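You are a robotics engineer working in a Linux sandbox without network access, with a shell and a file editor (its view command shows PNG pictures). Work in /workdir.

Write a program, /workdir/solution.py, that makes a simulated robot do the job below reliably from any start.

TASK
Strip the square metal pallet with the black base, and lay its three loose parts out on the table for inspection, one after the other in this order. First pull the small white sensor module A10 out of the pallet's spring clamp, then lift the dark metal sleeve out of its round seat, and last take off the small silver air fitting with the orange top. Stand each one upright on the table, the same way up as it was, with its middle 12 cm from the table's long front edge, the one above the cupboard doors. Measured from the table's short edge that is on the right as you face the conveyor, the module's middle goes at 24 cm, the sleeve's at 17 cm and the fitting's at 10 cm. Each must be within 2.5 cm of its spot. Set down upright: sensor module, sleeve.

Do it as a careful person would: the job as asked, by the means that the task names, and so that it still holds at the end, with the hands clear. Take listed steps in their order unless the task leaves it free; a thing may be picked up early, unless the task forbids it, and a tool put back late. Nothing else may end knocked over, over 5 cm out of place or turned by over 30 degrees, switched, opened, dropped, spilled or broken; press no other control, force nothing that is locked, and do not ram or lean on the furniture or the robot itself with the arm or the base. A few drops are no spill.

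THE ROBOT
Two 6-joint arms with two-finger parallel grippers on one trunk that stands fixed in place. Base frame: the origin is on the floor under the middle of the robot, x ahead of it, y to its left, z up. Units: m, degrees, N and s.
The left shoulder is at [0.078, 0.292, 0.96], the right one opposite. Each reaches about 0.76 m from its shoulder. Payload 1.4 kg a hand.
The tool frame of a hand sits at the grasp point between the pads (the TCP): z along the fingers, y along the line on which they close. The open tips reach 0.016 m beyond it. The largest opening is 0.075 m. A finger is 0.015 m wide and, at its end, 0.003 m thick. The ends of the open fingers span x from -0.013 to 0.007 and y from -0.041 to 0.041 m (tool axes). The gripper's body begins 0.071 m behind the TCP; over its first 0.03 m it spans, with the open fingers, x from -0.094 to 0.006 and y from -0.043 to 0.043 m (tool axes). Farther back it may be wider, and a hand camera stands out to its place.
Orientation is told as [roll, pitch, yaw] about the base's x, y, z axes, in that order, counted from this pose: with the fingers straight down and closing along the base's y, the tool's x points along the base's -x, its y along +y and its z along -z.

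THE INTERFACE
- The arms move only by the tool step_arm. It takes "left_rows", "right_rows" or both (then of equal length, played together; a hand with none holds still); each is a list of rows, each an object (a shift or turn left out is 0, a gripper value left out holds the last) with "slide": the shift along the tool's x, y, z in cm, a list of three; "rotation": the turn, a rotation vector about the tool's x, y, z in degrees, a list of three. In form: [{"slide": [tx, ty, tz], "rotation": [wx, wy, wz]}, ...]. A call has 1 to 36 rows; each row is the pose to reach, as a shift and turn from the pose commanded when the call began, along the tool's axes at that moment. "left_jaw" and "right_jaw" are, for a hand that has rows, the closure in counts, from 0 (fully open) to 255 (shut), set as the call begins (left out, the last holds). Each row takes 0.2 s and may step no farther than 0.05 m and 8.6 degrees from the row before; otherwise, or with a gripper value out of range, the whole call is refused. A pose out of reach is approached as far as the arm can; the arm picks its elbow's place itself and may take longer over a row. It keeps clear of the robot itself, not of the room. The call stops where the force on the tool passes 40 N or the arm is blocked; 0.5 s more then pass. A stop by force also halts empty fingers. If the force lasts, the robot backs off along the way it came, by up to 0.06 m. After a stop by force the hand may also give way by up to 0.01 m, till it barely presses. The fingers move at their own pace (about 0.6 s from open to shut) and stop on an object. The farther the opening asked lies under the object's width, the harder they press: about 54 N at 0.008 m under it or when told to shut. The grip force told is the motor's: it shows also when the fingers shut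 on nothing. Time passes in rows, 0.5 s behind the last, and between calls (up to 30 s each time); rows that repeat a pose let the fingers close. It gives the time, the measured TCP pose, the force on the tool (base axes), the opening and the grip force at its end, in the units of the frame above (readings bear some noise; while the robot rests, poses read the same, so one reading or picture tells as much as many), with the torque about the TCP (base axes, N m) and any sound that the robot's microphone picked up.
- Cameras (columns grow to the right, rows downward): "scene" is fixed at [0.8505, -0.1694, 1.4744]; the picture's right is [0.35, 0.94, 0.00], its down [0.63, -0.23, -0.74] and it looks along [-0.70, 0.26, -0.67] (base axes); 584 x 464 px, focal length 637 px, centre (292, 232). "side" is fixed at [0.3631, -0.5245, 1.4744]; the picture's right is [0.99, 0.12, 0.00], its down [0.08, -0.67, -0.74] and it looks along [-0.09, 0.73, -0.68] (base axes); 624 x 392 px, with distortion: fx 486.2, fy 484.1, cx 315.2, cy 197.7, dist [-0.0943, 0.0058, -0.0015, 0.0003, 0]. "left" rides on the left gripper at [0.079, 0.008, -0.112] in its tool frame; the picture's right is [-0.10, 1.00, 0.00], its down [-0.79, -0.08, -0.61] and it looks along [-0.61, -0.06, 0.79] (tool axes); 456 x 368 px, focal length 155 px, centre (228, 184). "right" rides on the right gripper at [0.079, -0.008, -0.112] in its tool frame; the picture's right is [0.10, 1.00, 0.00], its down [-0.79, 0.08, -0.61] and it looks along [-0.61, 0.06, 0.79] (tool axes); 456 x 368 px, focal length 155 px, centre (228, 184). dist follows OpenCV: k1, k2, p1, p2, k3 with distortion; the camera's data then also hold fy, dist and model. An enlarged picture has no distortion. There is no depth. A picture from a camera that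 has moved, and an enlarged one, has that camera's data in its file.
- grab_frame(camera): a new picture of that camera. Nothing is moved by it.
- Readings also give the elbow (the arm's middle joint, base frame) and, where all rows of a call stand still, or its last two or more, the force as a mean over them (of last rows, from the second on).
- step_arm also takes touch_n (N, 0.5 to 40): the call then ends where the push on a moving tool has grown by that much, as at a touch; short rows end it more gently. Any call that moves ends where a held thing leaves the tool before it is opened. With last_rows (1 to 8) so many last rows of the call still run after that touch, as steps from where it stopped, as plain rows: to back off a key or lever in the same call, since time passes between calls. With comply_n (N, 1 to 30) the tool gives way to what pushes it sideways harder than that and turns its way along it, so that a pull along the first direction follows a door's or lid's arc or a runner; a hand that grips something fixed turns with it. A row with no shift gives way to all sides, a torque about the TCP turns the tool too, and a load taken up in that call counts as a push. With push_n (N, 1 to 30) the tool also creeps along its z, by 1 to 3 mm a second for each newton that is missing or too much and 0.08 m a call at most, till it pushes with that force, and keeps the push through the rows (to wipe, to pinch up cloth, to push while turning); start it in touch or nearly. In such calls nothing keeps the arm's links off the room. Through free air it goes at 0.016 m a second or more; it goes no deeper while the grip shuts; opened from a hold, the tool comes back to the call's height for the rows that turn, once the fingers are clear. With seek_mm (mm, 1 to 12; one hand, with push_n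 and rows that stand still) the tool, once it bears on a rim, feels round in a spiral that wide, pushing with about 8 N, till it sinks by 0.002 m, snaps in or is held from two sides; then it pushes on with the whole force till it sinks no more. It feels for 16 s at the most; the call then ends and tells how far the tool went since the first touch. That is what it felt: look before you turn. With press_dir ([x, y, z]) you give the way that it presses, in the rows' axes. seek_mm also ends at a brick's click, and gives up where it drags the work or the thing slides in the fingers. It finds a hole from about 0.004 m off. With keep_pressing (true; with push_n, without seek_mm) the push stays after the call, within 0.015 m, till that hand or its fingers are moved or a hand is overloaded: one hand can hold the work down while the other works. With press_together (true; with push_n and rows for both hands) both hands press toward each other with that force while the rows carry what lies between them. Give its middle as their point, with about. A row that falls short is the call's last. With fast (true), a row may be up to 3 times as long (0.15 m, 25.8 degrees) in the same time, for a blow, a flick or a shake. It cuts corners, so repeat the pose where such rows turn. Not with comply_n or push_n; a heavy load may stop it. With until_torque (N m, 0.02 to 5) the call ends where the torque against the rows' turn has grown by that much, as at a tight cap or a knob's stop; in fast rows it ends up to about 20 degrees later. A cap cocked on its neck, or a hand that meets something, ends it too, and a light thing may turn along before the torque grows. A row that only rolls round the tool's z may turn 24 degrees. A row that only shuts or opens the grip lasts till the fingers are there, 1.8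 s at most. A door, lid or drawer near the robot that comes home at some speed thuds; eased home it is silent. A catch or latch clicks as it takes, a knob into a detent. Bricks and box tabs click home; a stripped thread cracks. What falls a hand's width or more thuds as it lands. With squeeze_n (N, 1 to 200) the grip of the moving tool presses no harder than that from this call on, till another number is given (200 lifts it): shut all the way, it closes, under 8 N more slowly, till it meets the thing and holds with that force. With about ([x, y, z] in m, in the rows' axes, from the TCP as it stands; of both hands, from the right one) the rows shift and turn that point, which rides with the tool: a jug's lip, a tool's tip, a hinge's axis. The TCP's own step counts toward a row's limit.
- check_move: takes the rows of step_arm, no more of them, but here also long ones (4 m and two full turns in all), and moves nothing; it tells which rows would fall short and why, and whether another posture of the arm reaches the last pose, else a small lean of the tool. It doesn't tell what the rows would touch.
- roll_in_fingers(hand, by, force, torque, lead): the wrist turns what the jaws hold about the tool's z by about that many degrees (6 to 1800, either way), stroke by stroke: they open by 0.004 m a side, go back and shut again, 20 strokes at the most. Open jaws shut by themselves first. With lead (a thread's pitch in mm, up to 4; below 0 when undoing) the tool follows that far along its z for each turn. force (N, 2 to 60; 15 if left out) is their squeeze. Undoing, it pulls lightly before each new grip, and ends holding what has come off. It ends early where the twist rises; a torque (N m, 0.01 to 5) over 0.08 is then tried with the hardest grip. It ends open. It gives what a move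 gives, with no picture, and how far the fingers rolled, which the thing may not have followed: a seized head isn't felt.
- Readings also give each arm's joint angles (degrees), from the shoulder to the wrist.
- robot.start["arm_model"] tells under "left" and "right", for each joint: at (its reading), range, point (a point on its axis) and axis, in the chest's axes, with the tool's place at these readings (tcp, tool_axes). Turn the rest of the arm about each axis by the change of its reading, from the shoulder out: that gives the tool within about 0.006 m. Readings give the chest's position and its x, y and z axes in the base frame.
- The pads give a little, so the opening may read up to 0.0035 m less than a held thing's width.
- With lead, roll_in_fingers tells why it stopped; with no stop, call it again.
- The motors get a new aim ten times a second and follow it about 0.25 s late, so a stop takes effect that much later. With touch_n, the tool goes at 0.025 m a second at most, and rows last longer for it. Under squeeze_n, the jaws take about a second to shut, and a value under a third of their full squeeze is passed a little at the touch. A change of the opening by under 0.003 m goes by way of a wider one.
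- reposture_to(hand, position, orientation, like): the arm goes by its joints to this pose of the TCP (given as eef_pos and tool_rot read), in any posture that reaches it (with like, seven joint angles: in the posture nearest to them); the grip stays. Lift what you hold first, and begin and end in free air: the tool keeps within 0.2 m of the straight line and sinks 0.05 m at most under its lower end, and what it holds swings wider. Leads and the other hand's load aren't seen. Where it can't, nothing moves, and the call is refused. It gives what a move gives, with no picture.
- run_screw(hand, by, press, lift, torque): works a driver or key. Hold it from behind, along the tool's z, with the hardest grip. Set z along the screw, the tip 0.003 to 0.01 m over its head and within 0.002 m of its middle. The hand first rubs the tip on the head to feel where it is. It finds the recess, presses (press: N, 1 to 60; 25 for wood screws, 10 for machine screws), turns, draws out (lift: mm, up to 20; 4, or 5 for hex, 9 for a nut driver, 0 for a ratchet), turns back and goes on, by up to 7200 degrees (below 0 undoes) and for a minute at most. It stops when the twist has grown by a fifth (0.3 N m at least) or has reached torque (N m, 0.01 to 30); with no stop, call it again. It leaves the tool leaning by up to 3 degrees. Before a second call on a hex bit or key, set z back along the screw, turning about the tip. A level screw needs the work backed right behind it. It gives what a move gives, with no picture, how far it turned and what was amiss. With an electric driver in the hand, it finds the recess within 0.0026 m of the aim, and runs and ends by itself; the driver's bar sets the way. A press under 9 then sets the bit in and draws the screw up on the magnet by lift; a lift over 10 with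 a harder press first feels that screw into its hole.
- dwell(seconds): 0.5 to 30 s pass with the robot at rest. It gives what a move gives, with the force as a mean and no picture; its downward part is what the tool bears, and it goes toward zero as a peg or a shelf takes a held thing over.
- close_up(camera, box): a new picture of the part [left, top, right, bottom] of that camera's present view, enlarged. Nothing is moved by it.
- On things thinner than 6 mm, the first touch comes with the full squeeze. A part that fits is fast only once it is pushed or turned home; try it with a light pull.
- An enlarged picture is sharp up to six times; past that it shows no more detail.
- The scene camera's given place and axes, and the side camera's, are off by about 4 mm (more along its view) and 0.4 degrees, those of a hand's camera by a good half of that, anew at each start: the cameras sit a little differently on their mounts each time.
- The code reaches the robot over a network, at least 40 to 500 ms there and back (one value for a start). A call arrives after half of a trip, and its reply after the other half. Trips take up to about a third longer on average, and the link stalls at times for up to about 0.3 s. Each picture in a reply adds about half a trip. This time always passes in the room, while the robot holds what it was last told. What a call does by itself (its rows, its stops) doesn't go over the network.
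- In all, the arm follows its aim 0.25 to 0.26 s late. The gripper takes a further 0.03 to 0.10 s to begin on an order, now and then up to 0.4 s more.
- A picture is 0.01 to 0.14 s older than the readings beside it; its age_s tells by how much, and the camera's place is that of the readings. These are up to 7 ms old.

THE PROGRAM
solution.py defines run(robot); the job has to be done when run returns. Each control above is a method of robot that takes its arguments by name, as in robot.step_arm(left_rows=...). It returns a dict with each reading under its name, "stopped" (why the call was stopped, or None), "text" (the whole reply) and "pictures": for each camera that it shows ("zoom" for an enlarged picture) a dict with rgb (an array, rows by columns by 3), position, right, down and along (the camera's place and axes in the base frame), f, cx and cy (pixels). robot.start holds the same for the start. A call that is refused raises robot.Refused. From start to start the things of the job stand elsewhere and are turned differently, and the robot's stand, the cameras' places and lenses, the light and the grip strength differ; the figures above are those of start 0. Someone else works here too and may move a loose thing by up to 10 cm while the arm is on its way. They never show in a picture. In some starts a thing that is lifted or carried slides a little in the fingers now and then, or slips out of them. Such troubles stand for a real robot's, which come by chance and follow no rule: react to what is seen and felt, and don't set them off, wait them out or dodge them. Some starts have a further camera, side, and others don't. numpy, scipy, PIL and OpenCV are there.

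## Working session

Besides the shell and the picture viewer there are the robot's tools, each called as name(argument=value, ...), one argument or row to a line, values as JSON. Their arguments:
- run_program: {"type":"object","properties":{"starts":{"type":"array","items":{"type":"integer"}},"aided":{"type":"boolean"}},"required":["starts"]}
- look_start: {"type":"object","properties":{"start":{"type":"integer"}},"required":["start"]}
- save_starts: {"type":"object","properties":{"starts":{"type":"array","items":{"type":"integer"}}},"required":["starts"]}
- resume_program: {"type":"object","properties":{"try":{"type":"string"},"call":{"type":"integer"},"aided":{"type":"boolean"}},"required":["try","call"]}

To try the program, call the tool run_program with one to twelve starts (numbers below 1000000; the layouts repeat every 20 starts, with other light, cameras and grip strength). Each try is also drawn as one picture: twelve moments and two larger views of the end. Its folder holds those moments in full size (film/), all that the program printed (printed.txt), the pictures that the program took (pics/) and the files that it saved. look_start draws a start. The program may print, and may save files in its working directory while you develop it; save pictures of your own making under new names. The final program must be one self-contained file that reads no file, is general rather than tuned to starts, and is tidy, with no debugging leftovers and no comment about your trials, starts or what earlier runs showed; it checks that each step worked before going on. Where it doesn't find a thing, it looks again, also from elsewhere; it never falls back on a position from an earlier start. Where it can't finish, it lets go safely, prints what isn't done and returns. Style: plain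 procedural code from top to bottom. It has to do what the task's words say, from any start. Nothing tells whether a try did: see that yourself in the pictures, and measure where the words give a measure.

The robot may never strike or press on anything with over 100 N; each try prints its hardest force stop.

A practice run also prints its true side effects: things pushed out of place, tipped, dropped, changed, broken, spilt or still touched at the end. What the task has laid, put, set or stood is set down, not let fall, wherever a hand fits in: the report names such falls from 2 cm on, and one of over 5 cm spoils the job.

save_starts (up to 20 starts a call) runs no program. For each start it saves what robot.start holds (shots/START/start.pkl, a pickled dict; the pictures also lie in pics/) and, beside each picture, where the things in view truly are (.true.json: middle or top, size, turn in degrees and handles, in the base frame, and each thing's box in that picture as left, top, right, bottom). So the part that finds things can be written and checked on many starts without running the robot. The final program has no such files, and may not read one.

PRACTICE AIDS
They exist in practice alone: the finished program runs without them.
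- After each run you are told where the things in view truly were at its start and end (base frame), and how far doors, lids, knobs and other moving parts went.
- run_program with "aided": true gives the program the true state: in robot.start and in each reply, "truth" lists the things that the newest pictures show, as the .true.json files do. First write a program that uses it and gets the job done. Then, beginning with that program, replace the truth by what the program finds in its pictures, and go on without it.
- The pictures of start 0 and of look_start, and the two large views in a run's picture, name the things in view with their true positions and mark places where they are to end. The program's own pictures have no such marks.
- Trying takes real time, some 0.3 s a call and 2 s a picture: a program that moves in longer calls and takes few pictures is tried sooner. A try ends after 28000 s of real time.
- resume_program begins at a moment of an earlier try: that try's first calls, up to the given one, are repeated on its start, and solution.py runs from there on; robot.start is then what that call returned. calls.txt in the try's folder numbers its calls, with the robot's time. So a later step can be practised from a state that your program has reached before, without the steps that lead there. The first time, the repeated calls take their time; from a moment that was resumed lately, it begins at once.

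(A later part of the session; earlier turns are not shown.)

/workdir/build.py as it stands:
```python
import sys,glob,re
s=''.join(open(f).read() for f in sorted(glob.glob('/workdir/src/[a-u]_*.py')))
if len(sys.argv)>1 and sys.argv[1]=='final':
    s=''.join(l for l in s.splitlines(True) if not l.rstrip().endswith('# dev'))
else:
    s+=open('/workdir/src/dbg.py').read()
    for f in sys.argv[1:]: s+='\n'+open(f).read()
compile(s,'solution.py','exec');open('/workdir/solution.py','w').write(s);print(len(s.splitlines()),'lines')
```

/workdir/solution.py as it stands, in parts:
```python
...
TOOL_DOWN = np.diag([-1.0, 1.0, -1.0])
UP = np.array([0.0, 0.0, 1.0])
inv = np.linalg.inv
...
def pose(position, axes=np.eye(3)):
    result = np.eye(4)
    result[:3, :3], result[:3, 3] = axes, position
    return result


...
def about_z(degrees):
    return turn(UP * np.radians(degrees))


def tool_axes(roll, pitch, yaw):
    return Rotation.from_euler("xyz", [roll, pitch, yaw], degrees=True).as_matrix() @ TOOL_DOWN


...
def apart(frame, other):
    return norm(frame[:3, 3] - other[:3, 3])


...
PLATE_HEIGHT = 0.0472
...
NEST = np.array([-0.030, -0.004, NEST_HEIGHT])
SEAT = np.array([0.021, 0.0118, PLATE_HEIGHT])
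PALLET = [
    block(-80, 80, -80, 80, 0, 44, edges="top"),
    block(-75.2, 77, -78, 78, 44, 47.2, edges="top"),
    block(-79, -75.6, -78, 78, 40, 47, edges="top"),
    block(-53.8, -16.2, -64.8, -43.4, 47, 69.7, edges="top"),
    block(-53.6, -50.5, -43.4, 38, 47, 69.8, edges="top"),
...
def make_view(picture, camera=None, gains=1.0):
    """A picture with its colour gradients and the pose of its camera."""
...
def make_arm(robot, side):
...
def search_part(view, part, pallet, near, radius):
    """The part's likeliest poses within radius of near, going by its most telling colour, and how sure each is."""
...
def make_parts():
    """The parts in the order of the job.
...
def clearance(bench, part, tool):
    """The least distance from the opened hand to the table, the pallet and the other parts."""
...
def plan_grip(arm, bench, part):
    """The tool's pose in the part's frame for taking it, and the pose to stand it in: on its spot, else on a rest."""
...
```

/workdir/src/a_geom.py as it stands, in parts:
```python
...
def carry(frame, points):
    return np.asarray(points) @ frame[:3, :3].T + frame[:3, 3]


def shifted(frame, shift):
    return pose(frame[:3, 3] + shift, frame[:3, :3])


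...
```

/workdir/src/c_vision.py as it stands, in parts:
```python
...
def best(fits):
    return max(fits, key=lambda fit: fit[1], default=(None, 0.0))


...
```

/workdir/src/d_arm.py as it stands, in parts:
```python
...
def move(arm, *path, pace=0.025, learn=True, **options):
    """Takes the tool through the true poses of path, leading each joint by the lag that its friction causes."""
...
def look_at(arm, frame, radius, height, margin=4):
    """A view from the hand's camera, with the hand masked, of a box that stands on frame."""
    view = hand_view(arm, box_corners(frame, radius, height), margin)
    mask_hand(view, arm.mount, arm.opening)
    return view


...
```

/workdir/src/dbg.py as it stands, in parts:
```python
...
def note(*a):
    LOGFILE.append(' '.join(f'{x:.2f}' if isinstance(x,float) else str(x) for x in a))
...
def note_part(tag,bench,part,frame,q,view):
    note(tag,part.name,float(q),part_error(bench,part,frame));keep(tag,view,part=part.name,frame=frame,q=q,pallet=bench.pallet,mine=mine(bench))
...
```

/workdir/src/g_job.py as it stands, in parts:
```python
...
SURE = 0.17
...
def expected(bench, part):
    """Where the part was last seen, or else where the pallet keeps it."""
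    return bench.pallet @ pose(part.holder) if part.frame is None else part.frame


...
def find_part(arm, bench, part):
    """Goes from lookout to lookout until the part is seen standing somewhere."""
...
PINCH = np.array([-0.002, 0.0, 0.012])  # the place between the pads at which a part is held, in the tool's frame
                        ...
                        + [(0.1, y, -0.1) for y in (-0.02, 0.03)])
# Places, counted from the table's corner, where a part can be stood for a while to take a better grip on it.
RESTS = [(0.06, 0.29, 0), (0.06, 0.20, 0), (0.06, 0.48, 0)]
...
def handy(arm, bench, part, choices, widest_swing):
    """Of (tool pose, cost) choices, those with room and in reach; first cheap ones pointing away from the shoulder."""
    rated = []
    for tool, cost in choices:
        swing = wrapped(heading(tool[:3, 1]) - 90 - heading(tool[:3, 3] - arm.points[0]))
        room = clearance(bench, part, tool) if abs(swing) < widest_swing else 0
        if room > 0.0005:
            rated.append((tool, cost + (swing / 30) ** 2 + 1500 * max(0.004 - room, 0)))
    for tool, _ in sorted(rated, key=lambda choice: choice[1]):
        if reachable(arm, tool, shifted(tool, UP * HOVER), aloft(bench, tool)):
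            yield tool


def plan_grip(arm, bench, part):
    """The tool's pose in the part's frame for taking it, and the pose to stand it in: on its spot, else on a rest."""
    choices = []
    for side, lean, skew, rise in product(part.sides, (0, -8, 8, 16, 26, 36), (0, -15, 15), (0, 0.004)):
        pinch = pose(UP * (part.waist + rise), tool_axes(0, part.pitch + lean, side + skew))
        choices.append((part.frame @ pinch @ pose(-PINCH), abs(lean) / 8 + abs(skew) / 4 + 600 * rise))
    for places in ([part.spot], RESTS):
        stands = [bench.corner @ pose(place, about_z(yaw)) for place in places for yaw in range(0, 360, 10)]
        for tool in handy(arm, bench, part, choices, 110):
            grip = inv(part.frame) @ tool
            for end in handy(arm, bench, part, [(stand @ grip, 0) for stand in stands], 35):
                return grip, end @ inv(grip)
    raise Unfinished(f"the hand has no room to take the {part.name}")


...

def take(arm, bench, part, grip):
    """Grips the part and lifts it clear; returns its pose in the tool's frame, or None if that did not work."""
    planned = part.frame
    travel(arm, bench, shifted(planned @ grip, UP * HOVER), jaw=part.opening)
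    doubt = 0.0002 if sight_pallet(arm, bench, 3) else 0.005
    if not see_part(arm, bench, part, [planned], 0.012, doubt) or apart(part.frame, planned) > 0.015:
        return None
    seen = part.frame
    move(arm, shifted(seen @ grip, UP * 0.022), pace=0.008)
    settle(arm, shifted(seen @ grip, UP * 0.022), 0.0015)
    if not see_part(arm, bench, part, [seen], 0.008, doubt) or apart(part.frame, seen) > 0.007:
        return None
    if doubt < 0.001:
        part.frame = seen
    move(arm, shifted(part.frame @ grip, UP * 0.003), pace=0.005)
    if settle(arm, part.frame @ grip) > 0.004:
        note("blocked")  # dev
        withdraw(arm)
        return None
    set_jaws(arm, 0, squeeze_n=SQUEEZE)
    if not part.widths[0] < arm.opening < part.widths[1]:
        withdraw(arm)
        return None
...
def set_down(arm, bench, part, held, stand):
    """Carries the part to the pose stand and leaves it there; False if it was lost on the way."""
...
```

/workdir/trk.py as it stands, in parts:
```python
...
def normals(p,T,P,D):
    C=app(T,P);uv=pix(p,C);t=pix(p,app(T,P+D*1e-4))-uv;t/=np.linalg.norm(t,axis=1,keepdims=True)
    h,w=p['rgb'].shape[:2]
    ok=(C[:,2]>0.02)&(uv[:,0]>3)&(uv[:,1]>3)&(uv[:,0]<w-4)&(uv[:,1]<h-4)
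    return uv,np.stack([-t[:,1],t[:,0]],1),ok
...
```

View /workdir/runs/015_start60/film.png

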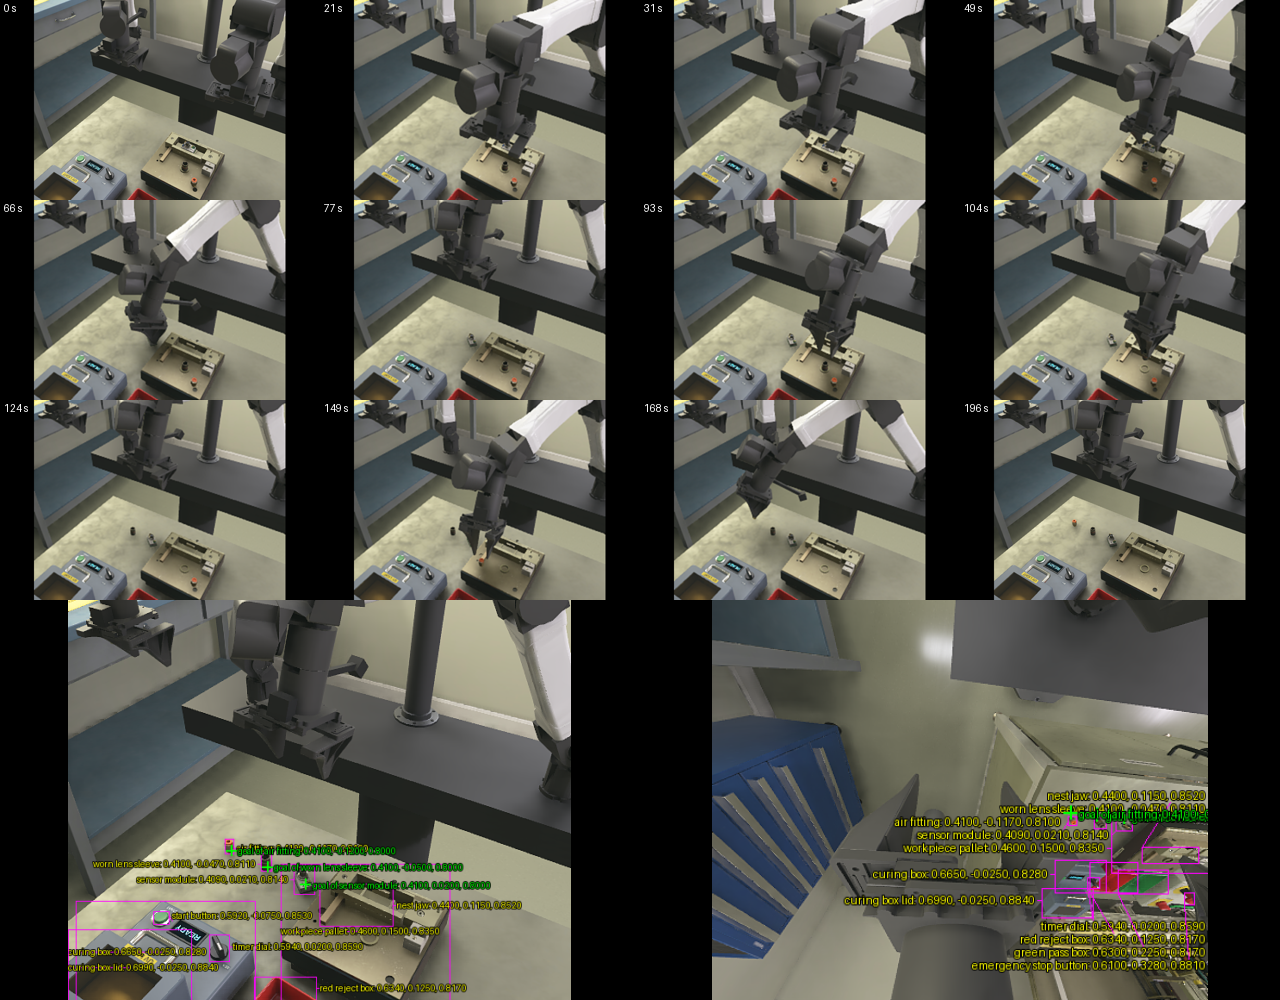

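```bash
cd /workdir; python summ.py 013; for s in 51 52; do grep '^held\|^touch' runs/015_start$s/log.txt; done; ls runs | cut -d_ -f1 | sort | uniq -c | tr '\n' ' '; grep -A22 '== sleeve 0' runs/015_start51/log.txt | head -32 | cut -c1-170
```

```text
37 n 8  sight 0.48 see 0.34 [0.05] held 0.33:3mm/10d 0.50:2mm/2d 0.43:1mm/0d touch [5.7, 6.2, 8.6] All three parts stand on their spots.
38 n 9  sight 0.49 see 0.36 [0.05, 0.04, 0.06] held 0.34:3mm/11d 0.49:0mm/1d 0.41:1mm/0d touch [4.7, 4.3, 5.8] All three parts stand on their spots.
39 n 8  sight 0.52 see 0.36 [0.06] held 0.34:4mm/11d 0.52:1mm/1d 0.42:2mm/1d touch [0.5, 1.5, 0.7] All three parts stand on their spots.
40 n 8  sight 0.49 see 0.35 [0.05, 0.05] held 0.35:4mm/11d 0.55:2mm/3d 0.43:3mm/0d touch [-0.3, 1.1, 2.2] All three parts stand on their spots.
41 n 8  sight 0.47 see 0.32 [0.06, 0.05] held 0.32:4mm/11d 0.51:1mm/1d 0.40:2mm/0d touch [1.2, 1.1, 2.3] All three parts stand on their spots.
42 n 8  sight 0.51 see 0.33 [0.05] held 0.34:4mm/11d 0.50:1mm/1d 0.43:2mm/0d touch [3.0, 3.1, 5.3] All three parts stand on their spots.
43 n 8  sight 0.5 see 0.21 [0.17, 0.05] held 0.31:4mm/10d 0.52:1mm/2d 0.43:2mm/0d touch [3.7, 4.2, 5.1] All three parts stand on their spots.
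44 n 8  sight 0.49 see 0.35 [0.05] held 0.32:2mm/10d 0.51:1mm/2d 0.40:3mm/0d touch [0.4, 0.4, 0.8] All three parts stand on their spots.
45 n 8  sight 0.48 see 0.35 [0.05] held 0.31:5mm/10d 0.50:2mm/2d 0.40:2mm/1d touch [2.7, 3.0, 4.5] All three parts stand on their spots.
46 n 8  sight 0.52 see 0.28 [0.05] held 0.34:1mm/1d 0.52:2mm/1d 0.47:2mm/0d touch [4.9, 4.7, 6.4] All three parts stand on their spots.
47 n 8  sight 0.49 see 0.37 [0.06] held 0.32:4mm/10d 0.52:1mm/1d 0.42:2mm/0d touch [-0.2, 2.6, 1.4] All three parts stand on their spots.
48 n 8  sight 0.49 see 0.37 [0.05] held 0.34:3mm/11d 0.50:2mm/2d 0.41:0mm/1d touch [3.7, 4.2, 5.9] All three parts stand on their spots.
held sensor module 0.33 change [-1.5 -0.   1.  -0.2  0.5  0.2] 
touch [ 0.5 -1.   2.8 -0.1 -0.   0.1]
held sleeve 0.51 change [ 1.8  0.1  0.9 -1.5  5.5  1.2] 
touch [ 1.1 -0.7  6.8 -0.2 -0.4  0.2]
held air fitting 0.42 change [-0.9 -0.   0.9  0.3 -0.2  0.1] 
touch [ 0.1 -2.   4.5 -0.2 -0.  -0.1]
held sensor module 0.34 change [-1.6  0.1  1.2 -0.2  0.5  0.1] 
touch [ 0.8 -0.9 -3.   0.  -0.1  0. ]
held sleeve 0.51 change [ 1.5 -0.   1.   0.2  1.8 -0.1] 
touch [ 0.6 -2.6 -2.1 -0.4 -0.2  0.1]
held air fitting 0.39 change [ 0.6 -0.1  3.6  0.1  0.3 -0.1] 
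touch [ 0.1 -1.4 -0.5 -0.2 -0.  -0.1]
      1 002       2 003       1 004       4 005      10 006       8 007       2 008      12 009       2 010       4 011       2 012      12 013       3 014      12 015       3 016 == sleeve 0
  87.7 l [432.3 100.  948. ] [ -0.1 -12.    0.1] lag [-0.8 -1.  -1. ] op 75.00  
sight 0.54 [ 0.1  0.2  0.  -0.1 -0.   0.1]
see sleeve 0.41 
see air fitting 0.42 
  94.0 l [425.2 113.7 920.1] [ -0.1 -30.3 -27.4] lag [0.7 0.1 1.5] op 29.80  
sight 0.56 [-1.8 -1.1  1.3  0.7  0.4  0.1]
see sleeve 0.39 
  98.2 l [425.1 113.2 894.5] [ -0.2 -30.3 -22.7] lag [-0.1  1.2 -3.6] op 29.80  
see sleeve 0.39 
  100.7 l [425.4 113.4 876.5] [ -0.2 -30.4 -22.8] lag [-0.5  1.7 -4.9] op 29.80  
  101.9 l [424.8 113.5 872.9] [ -0.1 -29.9 -22.8] lag [-0.4  1.4 -5.2] op 29.80  
  103.2 l [425.5 113.4 873.1] [ -0.  -30.1 -22.8] lag [-0.3  1.3 -2.6] op 29.80  
  104.5 l [424.9 114.1 871.5] [ -0.  -30.  -22.8] lag [-0.4  0.4 -1.8] op 29.80  
  106.7 l [425.  113.8 871.5] [ -0.2 -30.1 -22.8] lag [-0.5  0.7 -1.8] op 13.80  
  108.6 l [424.1 113.4 882.5] [ -0.2 -29.8 -22.8] lag [ 2.7 -0.6  6.9] op 13.80  
  110.2 l [424.4 113.8 915.5] [ -0.2 -29.5 -22.8] lag [ 2.  -0.5  6.9] op 13.80  
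  114.1 l [355.5 -93.  859.5] [ -0.5 -30.  -50.1] lag [-0.4  0.5 -6.1] op 13.60  
held sleeve 0.51 change [ 1.8  0.1  0.9 -1.5  5.5  1.2] 
  116.4 l [355.3 -92.5 840.3] [ -0.1 -30.1 -50.1] lag [ 0.4  0.7 -7. ] op 13.60  
  117.4 l [355.5 -92.2 837.2] [ -0.1 -30.2 -50.1] lag [ 0.2  0.3 -6.8] op 13.60  
  118.4 l [355.9 -93.1 834.4] [ -0.1 -30.1 -50.1] lag [-0.2  1.2 -7. ] op 13.60  
  119.5 l [356.  -92.6 831.6] [ -0.1 -30.2 -50.1] lag [-0.3  0.7 -7.1] op 13.60  
--
== sleeve 0
  198.7 l [289.6 -69.6 971.6] [ -4.9 -11.9  -0.2] lag [ 1.2  1.  -1.5] op 74.80  
sight 0.51 [ 0.1  0.   0.3 -0.1 -0.1  0. ]
see sleeve 0.44 
```

```bash
cd /workdir; cat > t25.py <<'E'
import pickle,numpy as np,types,time,sys
exec(open('solution.py').read())
st=pickle.load(open('shots/0/start.pkl','rb'))
robot=types.SimpleNamespace(start=st)
arm=make_arm(robot,'left')
px,py,yaw=map(float,sys.argv[1:4])
P=pose([px,py,0.8])
for x in range(70,-10,-10):
    row=[]
    for y in range(70,-51,-10):
        pt=np.array([x/1000,y/1000,0.0495])
        gap=min((pt@s.normals.T-s.offsets).max() for s in PALLET[3:12])
        gap=min(gap,min((np.r_[pt[:2],.052]@s.normals.T-s.offsets).max() for s in PALLET[3:11]))
        if gap<0.008 or np.hypot(x-50,y-50)>101: row.append('  .  ');continue
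        bench=SimpleNamespace(pallet=P,corner=P@pose([-0.17,-0.37,0]),parts=make_parts())
        for p,w in zip(bench.parts,(NEST,SEAT,[x/1000,y/1000,PLATE_HEIGHT])): p.frame=P@pose(w,about_z(yaw*(p.colour=='orange')))
        s='';worst=9
        for p in bench.parts:
            try:
                g,stand=plan_grip(arm,bench,p)
                c=int(min(clearance(bench,p,p.frame@g)*1000,9))
                s+=str(c) if apart(stand,bench.corner@pose(p.spot))<1e-3 else 'r'
                p.frame=stand
            except Unfinished: s+='x'
        row.append(' '+s+' ')
    print(f'{x:3d}',''.join(row),flush=True)
E
(timeout 570 python t25.py .46 .10 0 > o1.txt &  timeout 570 python t25.py .41 .10 25 > o2.txt; wait); cat o1.txt; echo; cat o2.txt
```

```text
 70  434  434  434  434  434  434  434  434  434  434  434  434   .  
 60  434  434  434  434  434  434  434  434  434  434  434  434  434 
 50  434  434  434  434  434  434  434  434  434  434  432  432  434 
 40  433  433  434  434  444  444   .   434  434  434  434  434  434 
 30  434  432  434  444  434   .    .    .   432  434  434   .    .  
 20  434  432  434  434   .    .    .    .   434  432  434   .    .  
 10   .    .    .   432  432   .    .    .   412  432  434   .    .  
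  0   .    .    .   43x  431  43x  44x  44x  43x  43x  43r   .    .  

 70  434  434  434  434  434  434  434  434  434  434  434  434   .  
 60  434  434  434  434  434  434  434  434  434  434  434  434  434 
 50  434  434  434  434  434  434  434  434  434  434  434  434  434 
 40  434  434  434  434  434  443   .   434  434  434  434  433  434 
 30  433  434  434  444  434   .    .    .   434  434  434   .    .  
 20  432  434  434  444   .    .    .    .   434  434  434   .    .  
 10   .    .    .   431  431   .    .    .   424  434  431   .    .  
  0   .    .    .   43x  431  43r  44r  44r  43r  43r  431   .    .  
```

```bash
cd /workdir; python - <<'E'
p='src/g_job.py';s=open(p).read()
a=s.index('    choices = []\n    for side, lean');b=s.index('    for places in ([part.spot], RESTS)')
s=s[:a]+'''    choices = []
    for side, lean, skew, rise, edge in product(part.sides, LEANS, SKEWS, (0, 0.004), (0, 0.004)):
        pinch = pose(UP * (part.waist + rise), tool_axes(0, part.pitch + lean, side + skew))
        cost = abs(lean) / 8 + abs(skew) / 4 + 600 * (rise + edge)
        choices.append((part.frame @ pinch @ pose(-PINCH - [edge, 0, 0]), cost))
'''+s[b:]
s=s.replace('''# Places, counted from the table's corner, where''','''# Where room is short, the fingers may lean and turn away from their usual pose by so many degrees.
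LEANS = (0, -8, 8, 16, 26, 36)
SKEWS = (0, -10, 10, -20, 20, 30)
# Places, counted from the table's corner, where''')
open(p,'w').write(s)
E
python build.py final
cat > t25.py <<'E'
import pickle,numpy as np,types,time,sys
exec(open('solution.py').read())
st=pickle.load(open('shots/0/start.pkl','rb'))
robot=types.SimpleNamespace(start=st)
arm=make_arm(robot,'left')
px,py,yaw=map(float,sys.argv[1:4])
P=pose([px,py,0.8]);T=[]
for x in (22,18,14,10,6,3,0,-3):
    row=[]
    for y in range(70,-51,-10):
        gap=min(min((np.array([x/1000,y/1000,PLATE_HEIGHT+h])@s.normals.T-s.offsets).max()-r for s in PALLET[3:12] if s.bottom<PLATE_HEIGHT+h<s.top) for h,r in((.0035,.0049),(.012,.0068)))
        if gap<0 or np.hypot(x-50,y-50)>101: row.append('   .   ');continue
        bench=SimpleNamespace(pallet=P,corner=P@pose([-0.17,-0.37,0]),parts=make_parts())
        for p,w in zip(bench.parts,(NEST,SEAT,[x/1000,y/1000,PLATE_HEIGHT])): p.frame=P@pose(w,about_z(yaw*(p.colour=='orange')))
        s='';bench.parts[0].frame=bench.corner@pose(bench.parts[0].spot)
        for p in bench.parts[1:]:
            t=time.time()
            try:
                g,stand=plan_grip(arm,bench,p)
                c=int(min(clearance(bench,p,p.frame@g)*1000,9))
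                s+=str(c)+(' ' if apart(stand,bench.corner@pose(p.spot))<1e-3 else 'r')
                p.frame=stand
            except Unfinished: s+='x '
            T.append(time.time()-t)
        row.append(' '+s+'  ')
    print(f'{x:3d}',''.join(row),flush=True)
print(np.median(T),max(T))
E
(timeout 570 python t25.py .46 .10 0 > o1.txt &  timeout 570 python t25.py .41 .10 25 > o2.txt; wait); cat o1.txt; echo; cat o2.txt
```

```text
1068 lines
 22  3 4    3 4    3 4    4 4    3 4      .      .      .    3 4    3 3    3 4      .      .   
 18    .      .      .    3 3    3 4      .      .      .    3 4    3 2    3 4      .      .   
 14    .      .      .    3 3    3 3      .      .      .    3 2    3 3    3 0      .      .   
 10    .      .      .    3 1    3 4      .      .      .    1 1    3 1    3 3      .      .   
  6    .      .      .    3 1    3 4    3 0      .    3 0    3 0    3 0    3 1      .      .   
  3    .      .      .    3 x    3 3    3 0    4 0    4 0    3 0    3 0    3 2      .      .   
  0    .      .      .    3 x    3 4    3 1    4 1    4 1    3 1    3 1    3 1      .      .   
 -3    .      .      .    3 1    3 2    3 0    4 0    4 0    3 0    3 0    3 1      .      .   
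1.0484288930892944 2.6216208934783936

 22  3 2    3 4    3 3    4 4    3 4      .      .      .    3 4    3 4    3 4      .      .   
 18    .      .      .    4 4    3 3      .      .      .    3 4    3 4    3 3      .      .   
 14    .      .      .    3 3    3 0      .      .      .    3 4    3 4    3 3      .      .   
 10    .      .      .    3 1    3 1      .      .      .    2 4    3 4    3 3      .      .   
  6    .      .      .    3 1    3 0    3 4      .    2 3    3 3    3 4    3 3      .      .   
  3    .      .      .    3 0    3 1    3 2    4 2    3 2    3 2    3 2    3 3      .      .   
  0    .      .      .    3 0    3 2    3 0    4 0    4 0    3 0    3 0    3 3      .      .   
 -3    .      .      .    3 0    3 3    3 0    4 2r   4 2r   3 2r   3 2r   3 2      .      .   
1.0310839414596558 2.6679162979125977
```

```bash
cd /workdir; sed -i 's/cost + (swing \/ 30) \*\* 2 + 1500 \* max(0.004 - room, 0)))/cost + (swing \/ 30) ** 2 + (max(0.004 - room, 0) \/ 0.0008) ** 2))/' src/g_job.py; grep -n 'swing / 30' src/g_job.py; python build.py final
(timeout 570 python t25.py .46 .10 0 > o1.txt &  timeout 570 python t25.py .41 .10 25 > o2.txt; wait); cat o1.txt; echo; cat o2.txt
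cat > t26.py <<'E'
import pickle,numpy as np,types,sys
for f in ('runs/015_start60/solution.py','solution.py'):
    G={};exec(open(f).read(),G);globals().update({k:v for k,v in G.items() if k!='f'})
    st=pickle.load(open('shots/0/start.pkl','rb'))
    arm=make_arm(types.SimpleNamespace(start=st),'left')
    for px,py in ((.46,.15),(.46,.1),(.41,.1)):
        P=pose([px,py,0.8]);bench=SimpleNamespace(pallet=P,corner=P@pose([-0.17,-0.37,0]),parts=make_parts())
        for p,w in zip(bench.parts,(NEST,SEAT,[.05,.05,PLATE_HEIGHT])): p.frame=P@pose(w)
        s=[]
        for p in bench.parts:
            g,stand=plan_grip(arm,bench,p);T=p.frame@g
            s+=[np.round(Rotation.from_matrix(T[:3,:3]@TOOL_DOWN).as_euler('xyz',degrees=True))[1:],np.round(inv(g)[:3,3]*1000),round(clearance(bench,p,T)*1000,1),'|'];p.frame=stand
        print(*s)
E
python t26.py
```

```text
209:            rated.append((tool, cost + (swing / 30) ** 2 + (max(0.004 - room, 0) / 0.0008) ** 2))
1068 lines
 22  3 4    3 4    3 4    4 4    3 4      .      .      .    3 4    3 3    3 4      .      .   
 18    .      .      .    3 3    3 4      .      .      .    3 4    3 2    3 4      .      .   
 14    .      .      .    3 3    3 3      .      .      .    3 3    3 3    3 3      .      .   
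 10    .      .      .    3 2    3 4      .      .      .    3 3    3 3    3 3      .      .   
  6    .      .      .    3 1    3 4    3 3      .    3 3    3 3    3 3    3 3      .      .   
  3    .      .      .    3 x    3 3    3 4    4 4    4 4    3 4    3 4    3 3      .      .   
  0    .      .      .    3 x    3 4    3 1    4 1    4 1    3 1    3 1    3 2      .      .   
 -3    .      .      .    3 1    3 4    3 0    4 0    4 0    3 0    3 0    3 1      .      .   
0.8838350772857666 2.175644636154175

 22  3 4    3 4    3 3    4 4    3 4      .      .      .    3 4    3 4    3 4      .      .   
 18    .      .      .    4 4    3 3      .      .      .    3 4    3 4    3 3      .      .   
 14    .      .      .    3 3    3 3      .      .      .    3 4    3 4    3 3      .      .   
 10    .      .      .    3 3    3 3      .      .      .    2 4    3 4    3 3      .      .   
  6    .      .      .    3 1    3 3    3 4      .    3 3    3 3    3 4    3 3      .      .   
  3    .      .      .    3 0    3 3    3 2    4 2    3 2    3 2    3 2    3 3      .      .   
  0    .      .      .    3 0    3 3    3 2    4 2    4 2    3 2    3 2    3 3      .      .   
 -3    .      .      .    3 1    3 3    3 0    4 2r   4 2r   3 2r   3 2r   3 2      .      .   
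0.8370339870452881 2.402801752090454
[-18.   0.] [ 2.  0. 23.] 4.8 | [-30. -30.] [ 5. -0. 24.] 4.0 | [-35. -30.] [ 5. -0. 22.] 4.5 |
[-18.   0.] [ 2.  0. 23.] 4.8 | [-30. -30.] [ 5. -0. 24.] 4.0 | [-35. -30.] [ 5. -0. 22.] 4.5 |
[-18.   0.] [ 2.  0. 23.] 4.8 | [-30. -30.] [ 5. -0. 24.] 4.0 | [-35. -30.] [ 5. -0. 22.] 4.5 |
[-18.   0.] [ 2.  0. 23.] 4.8 | [-30. -30.] [ 5. -0. 24.] 4.0 | [-35. -30.] [ 5. -0. 22.] 4.5 |
[-18.   0.] [ 2.  0. 23.] 4.8 | [-30. -30.] [ 5. -0. 24.] 4.0 | [-35. -30.] [ 5. -0. 22.] 4.5 |
[-18.   0.] [ 2.  0. 23.] 4.8 | [-30. -30.] [ 5. -0. 24.] 4.0 | [-35. -30.] [ 5. -0. 22.] 4.5 |
```

```bash
cd /workdir; cat > t27.py <<'E'
import pickle,numpy as np,glob,sys,time
exec(open('solution.py').read())
parts=make_parts()
for d in sorted(glob.glob('runs/015_start*'))[int(sys.argv[1])::2]:
    D=pickle.load(open(d+'/data.pkl','rb'));out=[]
    for x in D:
        if x['tag']!='see' or x['q']<.2 or x['camera'][2,3]>x['pallet'][2,3]+.215: continue
        m=np.median(x['rgb'][~x['free']],0) if (~x['free']).sum()>500 else None
        v=make_view(dict(rgb=x['rgb'],f=x['f'],cx=x['cx'],cy=x['cy']),x['camera']);v.free=x['free'].astype(np.float32)
        for o in parts:
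            if o.name==x['part']: continue
            t=time.time();r=search_part(v,o,x['pallet'],x['frame'][:3,3],0.045)
            out.append(f"{x['part'][:3]}>{o.name[:3]}:"+(f"{r[0][1]:.2f}@{apart(r[0][0],x['frame'])*1000:.0f}" if r else '-')+(f'({time.time()-t:.1f}s)' if time.time()-t>1 else ''))
    print(d[-2:],*out,flush=True)
E
(timeout 570 python t27.py 0 > o1.txt &  timeout 570 python t27.py 1 > o2.txt; wait); cat o1.txt o2.txt
```

```text
49 sen>sle:- sen>air:- sle>sen:- sle>air:- sle>sen:- sle>air:- air>sen:0.02@33 air>sle:0.02@37 air>sen:0.05@21 air>sle:0.04@13
51 sen>sle:- sen>air:- sen>sle:- sen>air:- sle>sen:- sle>air:0.47@34 sle>sen:- sle>air:0.41@34 air>sen:- air>sle:0.05@12 air>sen:0.01@11 air>sle:0.03@8
53 sen>sle:- sen>air:- sen>sle:- sen>air:- sle>sen:- sle>air:- sle>sen:- sle>air:- air>sen:0.03@39(1.1s) air>sle:0.04@37 air>sen:0.03@20 air>sle:0.04@13
55 sen>sle:0.07@12 sen>air:- sen>sle:0.05@7 sen>air:- sle>sen:- sle>air:- sle>sen:- sle>air:- air>sen:0.03@20 air>sle:0.04@42 air>sen:0.03@27 air>sle:0.02@13
57 sen>sle:- sen>air:- sen>sle:- sen>air:- sle>sen:- sle>air:- sle>sen:- sle>air:- air>sen:0.01@11 air>sle:0.03@14 air>sen:0.03@21 air>sle:0.03@15
59 sen>sle:- sen>air:- sen>sle:- sen>air:- sle>sen:- sle>air:- sle>sen:- sle>air:- air>sen:0.03@11 air>sle:0.04@12 air>sen:0.03@27 air>sle:0.02@15
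50 sen>sle:- sen>air:- sen>sle:- sen>air:- sle>sen:- sle>air:- sle>sen:- sle>air:- air>sen:0.02@33 air>sle:0.03@43 air>sen:0.02@20 air>sle:0.03@16
52 sen>sle:- sen>air:- sen>sle:- sen>air:- sle>sen:- sle>air:- sle>sen:- sle>air:- air>sen:0.03@33(1.2s) air>sle:0.04@13 air>sen:0.03@19 air>sle:0.03@14
54 sen>sle:- sen>air:- sen>sle:- sen>air:- sle>sen:- sle>air:- sle>sen:- sle>air:- air>sen:0.03@33(1.1s) air>sle:0.04@37 air>sen:0.03@26 air>sle:0.03@13
56 sen>sle:- sen>air:- sen>sle:- sen>air:- sle>sen:- sle>air:- sle>sen:- sle>air:- air>sen:0.02@39(1.2s) air>sle:0.02@13 air>sen:0.02@20 air>sle:0.03@16
58 sen>sle:- sen>air:- sen>sle:- sen>air:- sle>sen:- sle>air:- sle>sen:- sle>air:- air>sen:0.03@36 air>sle:0.04@13 air>sen:0.03@26 air>sle:0.02@15
60 sen>sle:- sen>air:- sen>sle:- sen>air:- sle>sen:- sle>air:- sle>sen:- sle>air:- air>sen:- air>sle:0.01@15 air>sen:- air>sle:0.03@24
```

```bash
cd /workdir; python - <<'E'
p='src/g_job.py';s=open(p).read()
s=s.replace('''def take(arm, bench, part, grip):
''','''def crowded(arm, bench, part, grip):
    """Whether another part has meanwhile been put in the way of the fingers."""
    view = look_at(arm, part.frame, 0.045, 0.025)
    moved = False
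    for other in (other for other in bench.parts if other is not part):
        frame, sureness = best(search_part(view, other, bench.pallet, part.frame[:3, 3], 0.04))
        if sureness > SURE and apart(frame, expected(bench, other)) > 0.008:
            note_part("crowd", bench, other, frame, sureness, view)  # dev
            other.frame, moved = frame, True
    return moved and clearance(bench, part, part.frame @ grip) < 0.003


def take(arm, bench, part, grip):
''')
s=s.replace('''    seen = part.frame
    move(arm, shifted(seen @ grip, UP * 0.022), pace=0.008)
''','''    if crowded(arm, bench, part, grip):
        return None
    seen = part.frame
    move(arm, shifted(seen @ grip, UP * 0.022), pace=0.008)
''')
s=s.replace('''    if doubt < 0.001:
        part.frame = seen
''','''    if crowded(arm, bench, part, grip):
        return None
    if doubt < 0.001:
        part.frame = seen
''')
open(p,'w').write(s)
E
cat > x_crowd.py <<'E'
_lay_out=lay_out;_look_for=look_for;SKIP=[0]
def look_for(arm,bench,part):
    if SKIP[0] and part.name=='air fitting':
        SKIP[0]=0;return True
    return _look_for(arm,bench,part)
def stage(arm,bench,part,where):
    note('STAGE',where)
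    for _ in range(3):
        find_part(arm,bench,part);old=part.frame
        dest=pose(carry(bench.pallet,[where[0]/1000,where[1]/1000,PLATE_HEIGHT]),about_z(where[2]))
        part.frame=dest;grip,_=plan_grip(arm,bench,part);tool=dest@grip
        R=max((old[:3,:3]@about_z(a) for a in range(0,360,60)),key=lambda R:R[:,0]@dest[:3,0])
        part.frame=pose(old[:3,3],R)
        held=take(arm,bench,part,grip)
        if held is not None: break
    set_down(arm,bench,part,held,dest);part.frame=old
    note('STAGED')
def lay_out(arm,bench,part):
    k=int(abs(arm.robot.start['left_wrist_force'][0])*10+abs(arm.robot.start['right_wrist_force'][1])*10)%3
    if not part.placed and part.name=='sleeve':
        stage(arm,bench,bench.parts[2],[(31,29,0),(10,-6,20),(41,12,40)][k]);SKIP[0]=1
    if not part.placed and part.name=='air fitting':
        stage(arm,bench,part,[(0,-20,25),(1,-10,0),(5,41,30)][k])
    _lay_out(arm,bench,part)
E
python build.py x_crowd.py
```

```text
1173 lines
```

run_program(
  starts=[0,2,5],
  aided=true,
)

```text
start 0: the program ran to its end; ended at 352 s after 238 calls; force stops 0; side effects: none; picture: runs/017_start0/film.png
truly, at the start (base frame, m): sensor module middle [0.43, 0.146, 0.872], turned -90.0 degrees; machine table front strip top [0.418, 0.9, 0.8], turned -90.0 degrees; worn lens sleeve middle [0.481, 0.162, 0.858], turned -90.0 degrees; air fitting middle [0.51, 0.2, 0.857], turned -90.0 degrees; nest jaw middle [0.44, 0.115, 0.852], slid to 0.0004 (shut 0.0, open 0.006); workpiece pallet middle [0.46, 0.15, 0.835], turned -90.0 degrees; start button middle [0.592, -0.075, 0.853], slid to -0.0 (shut 0.0, open 0.003); timer dial middle [0.594, 0.02, 0.859], turned to -60.0 degrees (shut -60.0, open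 60.0); curing box middle [0.665, -0.025, 0.828], turned -90.0 degrees; emergency stop button middle [0.61, 0.328, 0.881], slid to 0.0 (shut 0.0, open 0.007); curing box lid middle [0.699, -0.025, 0.884], turned to -0.0 degrees (shut 0.0, open 105.0); feed button middle [0.594, 0.395, 0.855], slid to -0.0 (shut 0.0, open 0.003); green pass box middle [0.63, 0.225, 0.817], turned -88.0 degrees; red reject box middle [0.634, 0.125, 0.817], turned -93.0 degrees; curing box cord middle [0.721, -0.152, 0.823]; return button middle [0.594, 0.448, 0.855], slid to -0.0 (shut 0.0, open 0.003)
truly, at the end (base frame, m): sensor module middle [0.412, 0.023, 0.814], turned -130.0 degrees; machine table front strip top [0.418, 0.9, 0.8], turned -90.0 degrees; worn lens sleeve middle [0.412, -0.045, 0.811], turned -151.0 degrees; air fitting middle [0.411, -0.116, 0.81], turned -111.0 degrees; nest jaw middle [0.44, 0.115, 0.852], slid to -0.0 (shut 0.0, open 0.006); workpiece pallet middle [0.46, 0.15, 0.835], turned -90.0 degrees; timer dial middle [0.594, 0.02, 0.859], turned to -60.0 degrees (shut -60.0, open 60.0); start button middle [0.592, -0.075, 0.853], slid to -0.0 (shut 0.0, open 0.003); curing box middle [0.665, -0.025, 0.828], turned -90.0 degrees; red reject box middle [0.634, 0.125, 0.817], turned -93.0 degrees; curing box lid middle [0.699, -0.025, 0.884], turned to -0.0 degrees (shut 0.0, open 105.0); green pass box middle [0.63, 0.225, 0.817], turned -88.0 degrees; curing box cord middle [0.721, -0.152, 0.823]
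truly, parts that move: nest jaw slides from 0 (shut) to 6 (open) mm: 0.4 at the start, -0 to 0.6 on the way, -0 at the end; start button slides from 0 (shut) to 3 (open) mm: -0 at the start, -0 to -0 on the way, -0 at the end; timer dial turns from -60 (shut) to 60 (open) degrees: -60 at the start, -60 to -60 on the way, -60 at the end; emergency stop button slides from 0 (shut) to 7 (open) mm: 0 at the start, 0 to 0 on the way, 0 at the end; curing box lid turns from 0 (shut) to 105 (open) degrees: -0 at the start, -0 to -0 on the way, -0 at the end; feed button slides from 0 (shut) to 3 (open) mm: -0 at the start, -0 to -0 on the way, -0 at the end; return button slides from 0 (shut) to 3 (open) mm: -0 at the start, -0 to -0 on the way, -0 at the end; test button slides from 0 (shut) to 3 (open) mm: -0 at the start, -0 to -0 on the way, -0 at the end
All three parts stand on their spots.

start 2: the program ran to its end; ended at 76 s after 53 calls; force stops 0; side effects: none; picture: runs/017_start2/film.png
truly, at the start (base frame, m): sensor module middle [0.38, 0.096, 0.872], turned -90.0 degrees; machine table front strip top [0.368, 0.85, 0.8], turned -90.0 degrees; worn lens sleeve middle [0.431, 0.112, 0.858], turned -90.0 degrees; air fitting middle [0.46, 0.15, 0.857], turned -90.0 degrees; nest jaw middle [0.39, 0.065, 0.852], slid to 0.0004 (shut 0.0, open 0.006); workpiece pallet middle [0.41, 0.1, 0.835], turned -90.0 degrees; emergency stop button middle [0.56, 0.278, 0.881], slid to 0.0 (shut 0.0, open 0.007); start button middle [0.542, -0.125, 0.853], slid to -0.0 (shut 0.0, open 0.003); timer dial middle [0.544, -0.03, 0.859], turned to -60.0 degrees (shut -60.0, open 60.0); feed button middle [0.544, 0.345, 0.855], slid to -0.0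 (shut 0.0, open 0.003); green pass box middle [0.58, 0.175, 0.817], turned -88.0 degrees; red reject box middle [0.584, 0.075, 0.817], turned -93.0 degrees; return button middle [0.544, 0.398, 0.855], slid to -0.0 (shut 0.0, open 0.003); main switch middle [0.65, 0.278, 0.862], turned to 90.0 degrees (shut 0.0, open 90.0); curing box middle [0.615, -0.075, 0.828], turned -90.0 degrees; nest switch middle [0.595, 0.4, 0.861], turned to 0.0 degrees (shut 0.0, open 90.0)
truly, at the end (base frame, m): sensor module middle [0.358, -0.037, 0.814], turned -140.0 degrees; machine table front strip top [0.368, 0.85, 0.8], turned -90.0 degrees; worn lens sleeve middle [0.431, 0.112, 0.858], turned -90.0 degrees; air fitting middle [0.46, 0.15, 0.857], turned -90.0 degrees; nest jaw middle [0.39, 0.065, 0.852], slid to -0.0 (shut 0.0, open 0.006); workpiece pallet middle [0.41, 0.1, 0.835], turned -90.0 degrees; timer dial middle [0.544, -0.03, 0.859], turned to -60.0 degrees (shut -60.0, open 60.0); emergency stop button middle [0.56, 0.278, 0.881], slid to 0.0 (shut 0.0, open 0.007); red reject box middle [0.584, 0.075, 0.817], turned -93.0 degrees; green pass box middle [0.58, 0.175, 0.817], turned -88.0 degrees; start button middle [0.542, -0.125, 0.853], slid to -0.0 (shut 0.0, open 0.003); feed button middle [0.544, 0.345, 0.855], slid to -0.0 (shut 0.0, open 0.003); curing box lid middle [0.649, -0.075, 0.884], turned to -0.0 degrees (shut 0.0, open 105.0); curing box middle [0.615, -0.075, 0.828], turned -90.0 degrees; main switch middle [0.65, 0.278, 0.862], turned to 90.0 degrees (shut 0.0, open 90.0); return button middle [0.544, 0.398, 0.855], slid to -0.0 (shut 0.0, open 0.003)
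truly, parts that move: nest jaw slides from 0 (shut) to 6 (open) mm: 0.4 at the start, -0 to 0.6 on the way, -0 at the end; emergency stop button slides from 0 (shut) to 7 (open) mm: 0 at the start, 0 to 0 on the way, 0 at the end; start button slides from 0 (shut) to 3 (open) mm: -0 at the start, -0 to -0 on the way, -0 at the end; timer dial turns from -60 (shut) to 60 (open) degrees: -60 at the start, -60 to -60 on the way, -60 at the end; feed button slides from 0 (shut) to 3 (open) mm: -0 at the start, -0 to -0 on the way, -0 at the end; return button slides from 0 (shut) to 3 (open) mm: -0 at the start, -0 to -0 on the way, -0 at the end; main switch turns from 0 (shut) to 90 (open) degrees: 90 at the start, 90 to 90 on the way, 90 at the end; nest switch turns from 0 (shut) to 90 (open) degrees: 0 at the start, 0 to 0 on the way, 0 at the end
Stopped: a pose is out of the arm's reach. Not done: sleeve, air fitting

start 5: the program ran to its end; ended at 236 s after 182 calls; force stops 0; side effects: none; picture: runs/017_start5/film.png
truly, at the start (base frame, m): sensor module middle [0.38, 0.096, 0.872], turned -90.0 degrees; worn lens sleeve middle [0.431, 0.112, 0.858], turned -90.0 degrees; air fitting middle [0.46, 0.15, 0.857], turned -90.0 degrees; nest jaw middle [0.39, 0.065, 0.852], slid to 0.0004 (shut 0.0, open 0.006); workpiece pallet middle [0.41, 0.1, 0.835], turned -90.0 degrees; start button middle [0.542, -0.125, 0.853], slid to -0.0 (shut 0.0, open 0.003); timer dial middle [0.544, -0.03, 0.859], turned to -60.0 degrees (shut -60.0, open 60.0); emergency stop button middle [0.56, 0.278, 0.881], slid to 0.0 (shut 0.0, open 0.007); curing box middle [0.615, -0.075, 0.828], turned -90.0 degrees; green pass box middle [0.58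, 0.175, 0.817], turned -88.0 degrees; curing box lid middle [0.649, -0.075, 0.884], turned to -0.0 degrees (shut 0.0, open 105.0); feed button middle [0.544, 0.345, 0.855], slid to -0.0 (shut 0.0, open 0.003); red reject box middle [0.584, 0.075, 0.817], turned -93.0 degrees; return button middle [0.544, 0.398, 0.855], slid to -0.0 (shut 0.0, open 0.003); curing box cord middle [0.671, -0.202, 0.823]; main switch middle [0.65, 0.278, 0.862], turned to 90.0 degrees (shut 0.0, open 90.0)
truly, at the end (base frame, m): sensor module middle [0.362, -0.033, 0.814], turned -140.0 degrees; worn lens sleeve middle [0.361, -0.104, 0.811], turned -112.0 degrees; air fitting middle [0.361, -0.171, 0.81], turned -120.0 degrees; nest jaw middle [0.39, 0.065, 0.852], slid to -0.0 (shut 0.0, open 0.006); workpiece pallet middle [0.41, 0.1, 0.835], turned -90.0 degrees; timer dial middle [0.544, -0.03, 0.859], turned to -60.0 degrees (shut -60.0, open 60.0); start button middle [0.542, -0.125, 0.853], slid to -0.0 (shut 0.0, open 0.003); curing box middle [0.615, -0.075, 0.828], turned -90.0 degrees; red reject box middle [0.584, 0.075, 0.817], turned -93.0 degrees; curing box lid middle [0.649, -0.075, 0.884], turned to -0.0 degrees (shut 0.0, open 105.0); green pass box middle [0.58, 0.175, 0.817], turned -88.0 degrees; curing box cord middle [0.671, -0.202, 0.823]
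truly, parts that move: nest jaw slides from 0 (shut) to 6 (open) mm: 0.4 at the start, -0 to 0.6 on the way, -0 at the end; start button slides from 0 (shut) to 3 (open) mm: -0 at the start, -0 to -0 on the way, -0 at the end; timer dial turns from -60 (shut) to 60 (open) degrees: -60 at the start, -60 to -60 on the way, -60 at the end; emergency stop button slides from 0 (shut) to 7 (open) mm: 0 at the start, 0 to 0 on the way, 0 at the end; curing box lid turns from 0 (shut) to 105 (open) degrees: -0 at the start, -0 to -0 on the way, -0 at the end; feed button slides from 0 (shut) to 3 (open) mm: -0 at the start, -0 to -0 on the way, -0 at the end; return button slides from 0 (shut) to 3 (open) mm: -0 at the start, -0 to -0 on the way, -0 at the end; main switch turns from 0 (shut) to 90 (open) degrees: 90 at the start, 90 to 90 on the way, 90 at the end
All three parts stand on their spots.
```

```bash
cd /workdir; for s in 0 5; do echo "--- $s"; sed -n '/^STAGE /,$p' runs/017_start$s/log.txt | grep -v '^  \|^corner\|^sight\|^held' | cut -c1-120; done; tail -8 runs/017_start2/log.txt | cut -c1-150; grep -o 'fit\[[^]]*\]t[0-9]*y[-0-9.]*' runs/017_start0/log.txt | tr '\n' ' '
```

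```text
--- 0
STAGE (31, 29, 0)
see air fitting 0.47 err [-0.2 -0.4  1. ] tilt 0/0
see air fitting 0.04 err [-0.1 36.6  1. ] tilt 0/0
see air fitting 0.05 err [11.6 46.1  0.9] tilt 0/0
see air fitting 0.44 err [-0.3 -0.1  0.8] tilt 0/0
see air fitting 0.43 err [-1.3 -0.8  1. ] tilt 0/0
see air fitting 0.37 err [-3.2 -2.3  0.9] tilt 0/0
blocked
see air fitting 0.47 err [-0.6 -0.1  1. ] tilt 0/0
see air fitting 0.42 err [-1.9 -1.1  1.2] tilt 0/0
see air fitting 0.26 err [-4.6 -2.   1.2] tilt 0/0
touch [ 5.6 -1.3  8.1 -0.4 -1.4  0.1]
STAGED
== sleeve 0
see sleeve 0.46 err [ 0.4 -0.2  0.7] tilt 0/0
see sleeve 0.38 err [ 0.2 -0.8  0.8] tilt 0/0
crowd air fitting 0.46 err [-0.4 -0.3  0.8] tilt 0/0
== sleeve 1
see sleeve 0.46 err [ 0.3 -0.2  0.8] tilt 0/0
see air fitting 0.44 err [-0.2 -0.3  0.8] tilt 0/0
see sleeve 0.41 err [ 0.2 -0.3  0.8] tilt 0/0
see sleeve 0.39 err [-0.5  1.   0.8] tilt 0/0
touch [ 2.3 -1.2  2.2 -0.1 -0.3  0.2]
== sleeve 2
see sleeve 0.46 err [0.5 0.3 0.5] tilt 0/0
STAGE (0, -20, 25)
see air fitting 0.48 err [-0.5 -0.4  0.9] tilt 0/0
see air fitting 0.48 err [-0.6  0.   1. ] tilt 0/0
see air fitting 0.47 err [-2.4  1.1  0.9] tilt 0/0
touch [ 1.2 -0.4  1.1 -0.  -0.3  0.1]
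STAGED
== air fitting 0
see air fitting 0.04 err [19.7 45.7  0.9] tilt 0/0
see air fitting 0.45 err [-0.6 -0.1  0.8] tilt 0/0
see air fitting 0.51 err [-0.6 -0.4  0.9] tilt 0/0
see air fitting 0.49 err [-1.8 -0.7  0.9] tilt 0/0
touch [ 0.7 -1.   1.2 -0.2 -0.3  0.1]
== air fitting 1
see air fitting 0.43 err [1.  1.  0.5] tilt 0/0
== sensor module 0
see sensor module 0.32 err [ 0.2  0.4 -0.6] tilt 0/0
== sleeve 0
see sleeve 0.48 err [0.8 0.4 0.6] tilt 0/0
--- 5
STAGE (41, 12, 40)
see air fitting 0.43 err [-0.3 -0.4  0.9] tilt 0/0
see air fitting 0.45 err [-0.8 -0.6  1.1] tilt 0/0
see air fitting 0.39 err [-0.9 -0.6  1.2] tilt 0/0
touch [ 6.1 -2.7 -0.5 -0.6 -1.7  0. ]
STAGED
== sleeve 0
see sleeve 0.43 err [0.5 0.1 0.7] tilt 0/0
see sleeve 0.36 err [ 0.8 -0.6  0.7] tilt 0/0
crowd air fitting 0.42 err [-0.4 -0.1  0.7] tilt 0/0
see sleeve 0.36 err [ 0.4 -1.8  1. ] tilt 0/0
touch [ 2.2 -2.3  4.  -0.5 -0.5 -0. ]
== sleeve 1
see sleeve 0.42 err [1.3 1.  0.5] tilt 0/0
STAGE (5, 41, 30)
see air fitting 0.42 err [ 0.3 -0.2  0.8] tilt 0/0
see air fitting 0.41 err [-0.1  1.1  0.9] tilt 0/0
see air fitting 0.39 err [-0.1  0.7  1. ] tilt 0/0
touch [ 5.5 -3.2 -1.5 -0.8 -1.4 -0.3]
STAGED
== air fitting 0
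see air fitting 0.05 err [ 56.7 -33.7   0.8] tilt 0/0
see air fitting 0.39 err [-0.3  0.3  0.8] tilt 0/0
see air fitting 0.49 err [-0.1  1.2  0.9] tilt 0/0
see air fitting 0.45 err [-0.8  0.5  1. ] tilt 0/0
touch [ 1.3 -1.2  6.3 -0.6 -0.6  0.2]
== air fitting 1
see air fitting 0.42 err [0.2 0.9 0.5] tilt 0/0
== sensor module 0
see sensor module 0.27 err [ 0.6  1.  -0.6] tilt 0/0
== sleeve 0
see sleeve 0.44 err [1.4 1.1 0.6] tilt 0/0
  66.9 l [286.7 -64.1 963.7] [ -5.1 -11.7   0.2] lag [-1.7  0.3  3.4] op 75.00  
sight 0.50 [-1.5 -0.8 -0.1  0.  -0.1 -0.2]
see sensor module 0.31 err [ 0.5  0.9 -0.5] tilt 0/0
STAGE (10, -6, 20)
  72.4 l [427.3 106.2 941.8] [  0.3 -11.8   0.1] lag [ 0.   0.5 -0.4] op 75.00  
sight 0.57 [-0.2  0.2 -0.8  0.1 -0.5  0.2]
see air fitting 0.46 err [-0.3 -0.4  1. ] tilt 0/0
  75.5 l [ 429.3  105.4 1006.3] [  0.  -12.7   0.4] lag [ 1.6 -0.6 -3.8] op 75.00  
fit[519, 171, 857]t0y-91.0 fit[518, 172, 868]t0y-91.0 fit[516, 172, 899]t0y-91.0 fit[492, 182, 888]t0y-90.0 fit[493, 181, 871]t0y-90.0 fit[493, 181, 868]t0y-90.0 fit[493, 181, 866]t0y-90.0 fit[494, 181, 866]t1y-90.0 fit[496, 180, 865]t1y-90.0 fit[499, 181, 865]t2y-90.0 fit[499, 181, 864]t2y-90.0 fit[499, 181, 857]t0y-90.0 fit[500, 182, 857]t0y-91.0 fit[499, 183, 866]t0y-91.0 fit[498, 183, 899]t0y-91.0 fit[458, 132, 887]t0y-65.0 fit[459, 131, 873]t0y-65.0 fit[459, 131, 869]t0y-65.0 fit[459, 131, 867]t0y-65.0 fit[460, 131, 863]t0y-65.0 fit[460, 131, 860]t0y-65.0 fit[459, 131, 857]t0y-65.0 fit[461, 131, 857]t0y-65.0 fit[460, 130, 857]t0y-63.0 fit[461, 130, 869]t0y-63.0 fit[461, 130, 901]t0y-62.0 fit[411, -116, 845]t1y-111.0 fit[410, -115, 825]t1y-111.0 fit[410, -115, 821]t1y-111.0 fit[411, -116, 818]t1y-111.0 fit[410, -115, 814]t1y-111.0 fit[410, -115, 812]t1y-111.0 fit[411, -116, 810]t1y-111.0 fit[411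, -116, 810]t0y-111.0 
```

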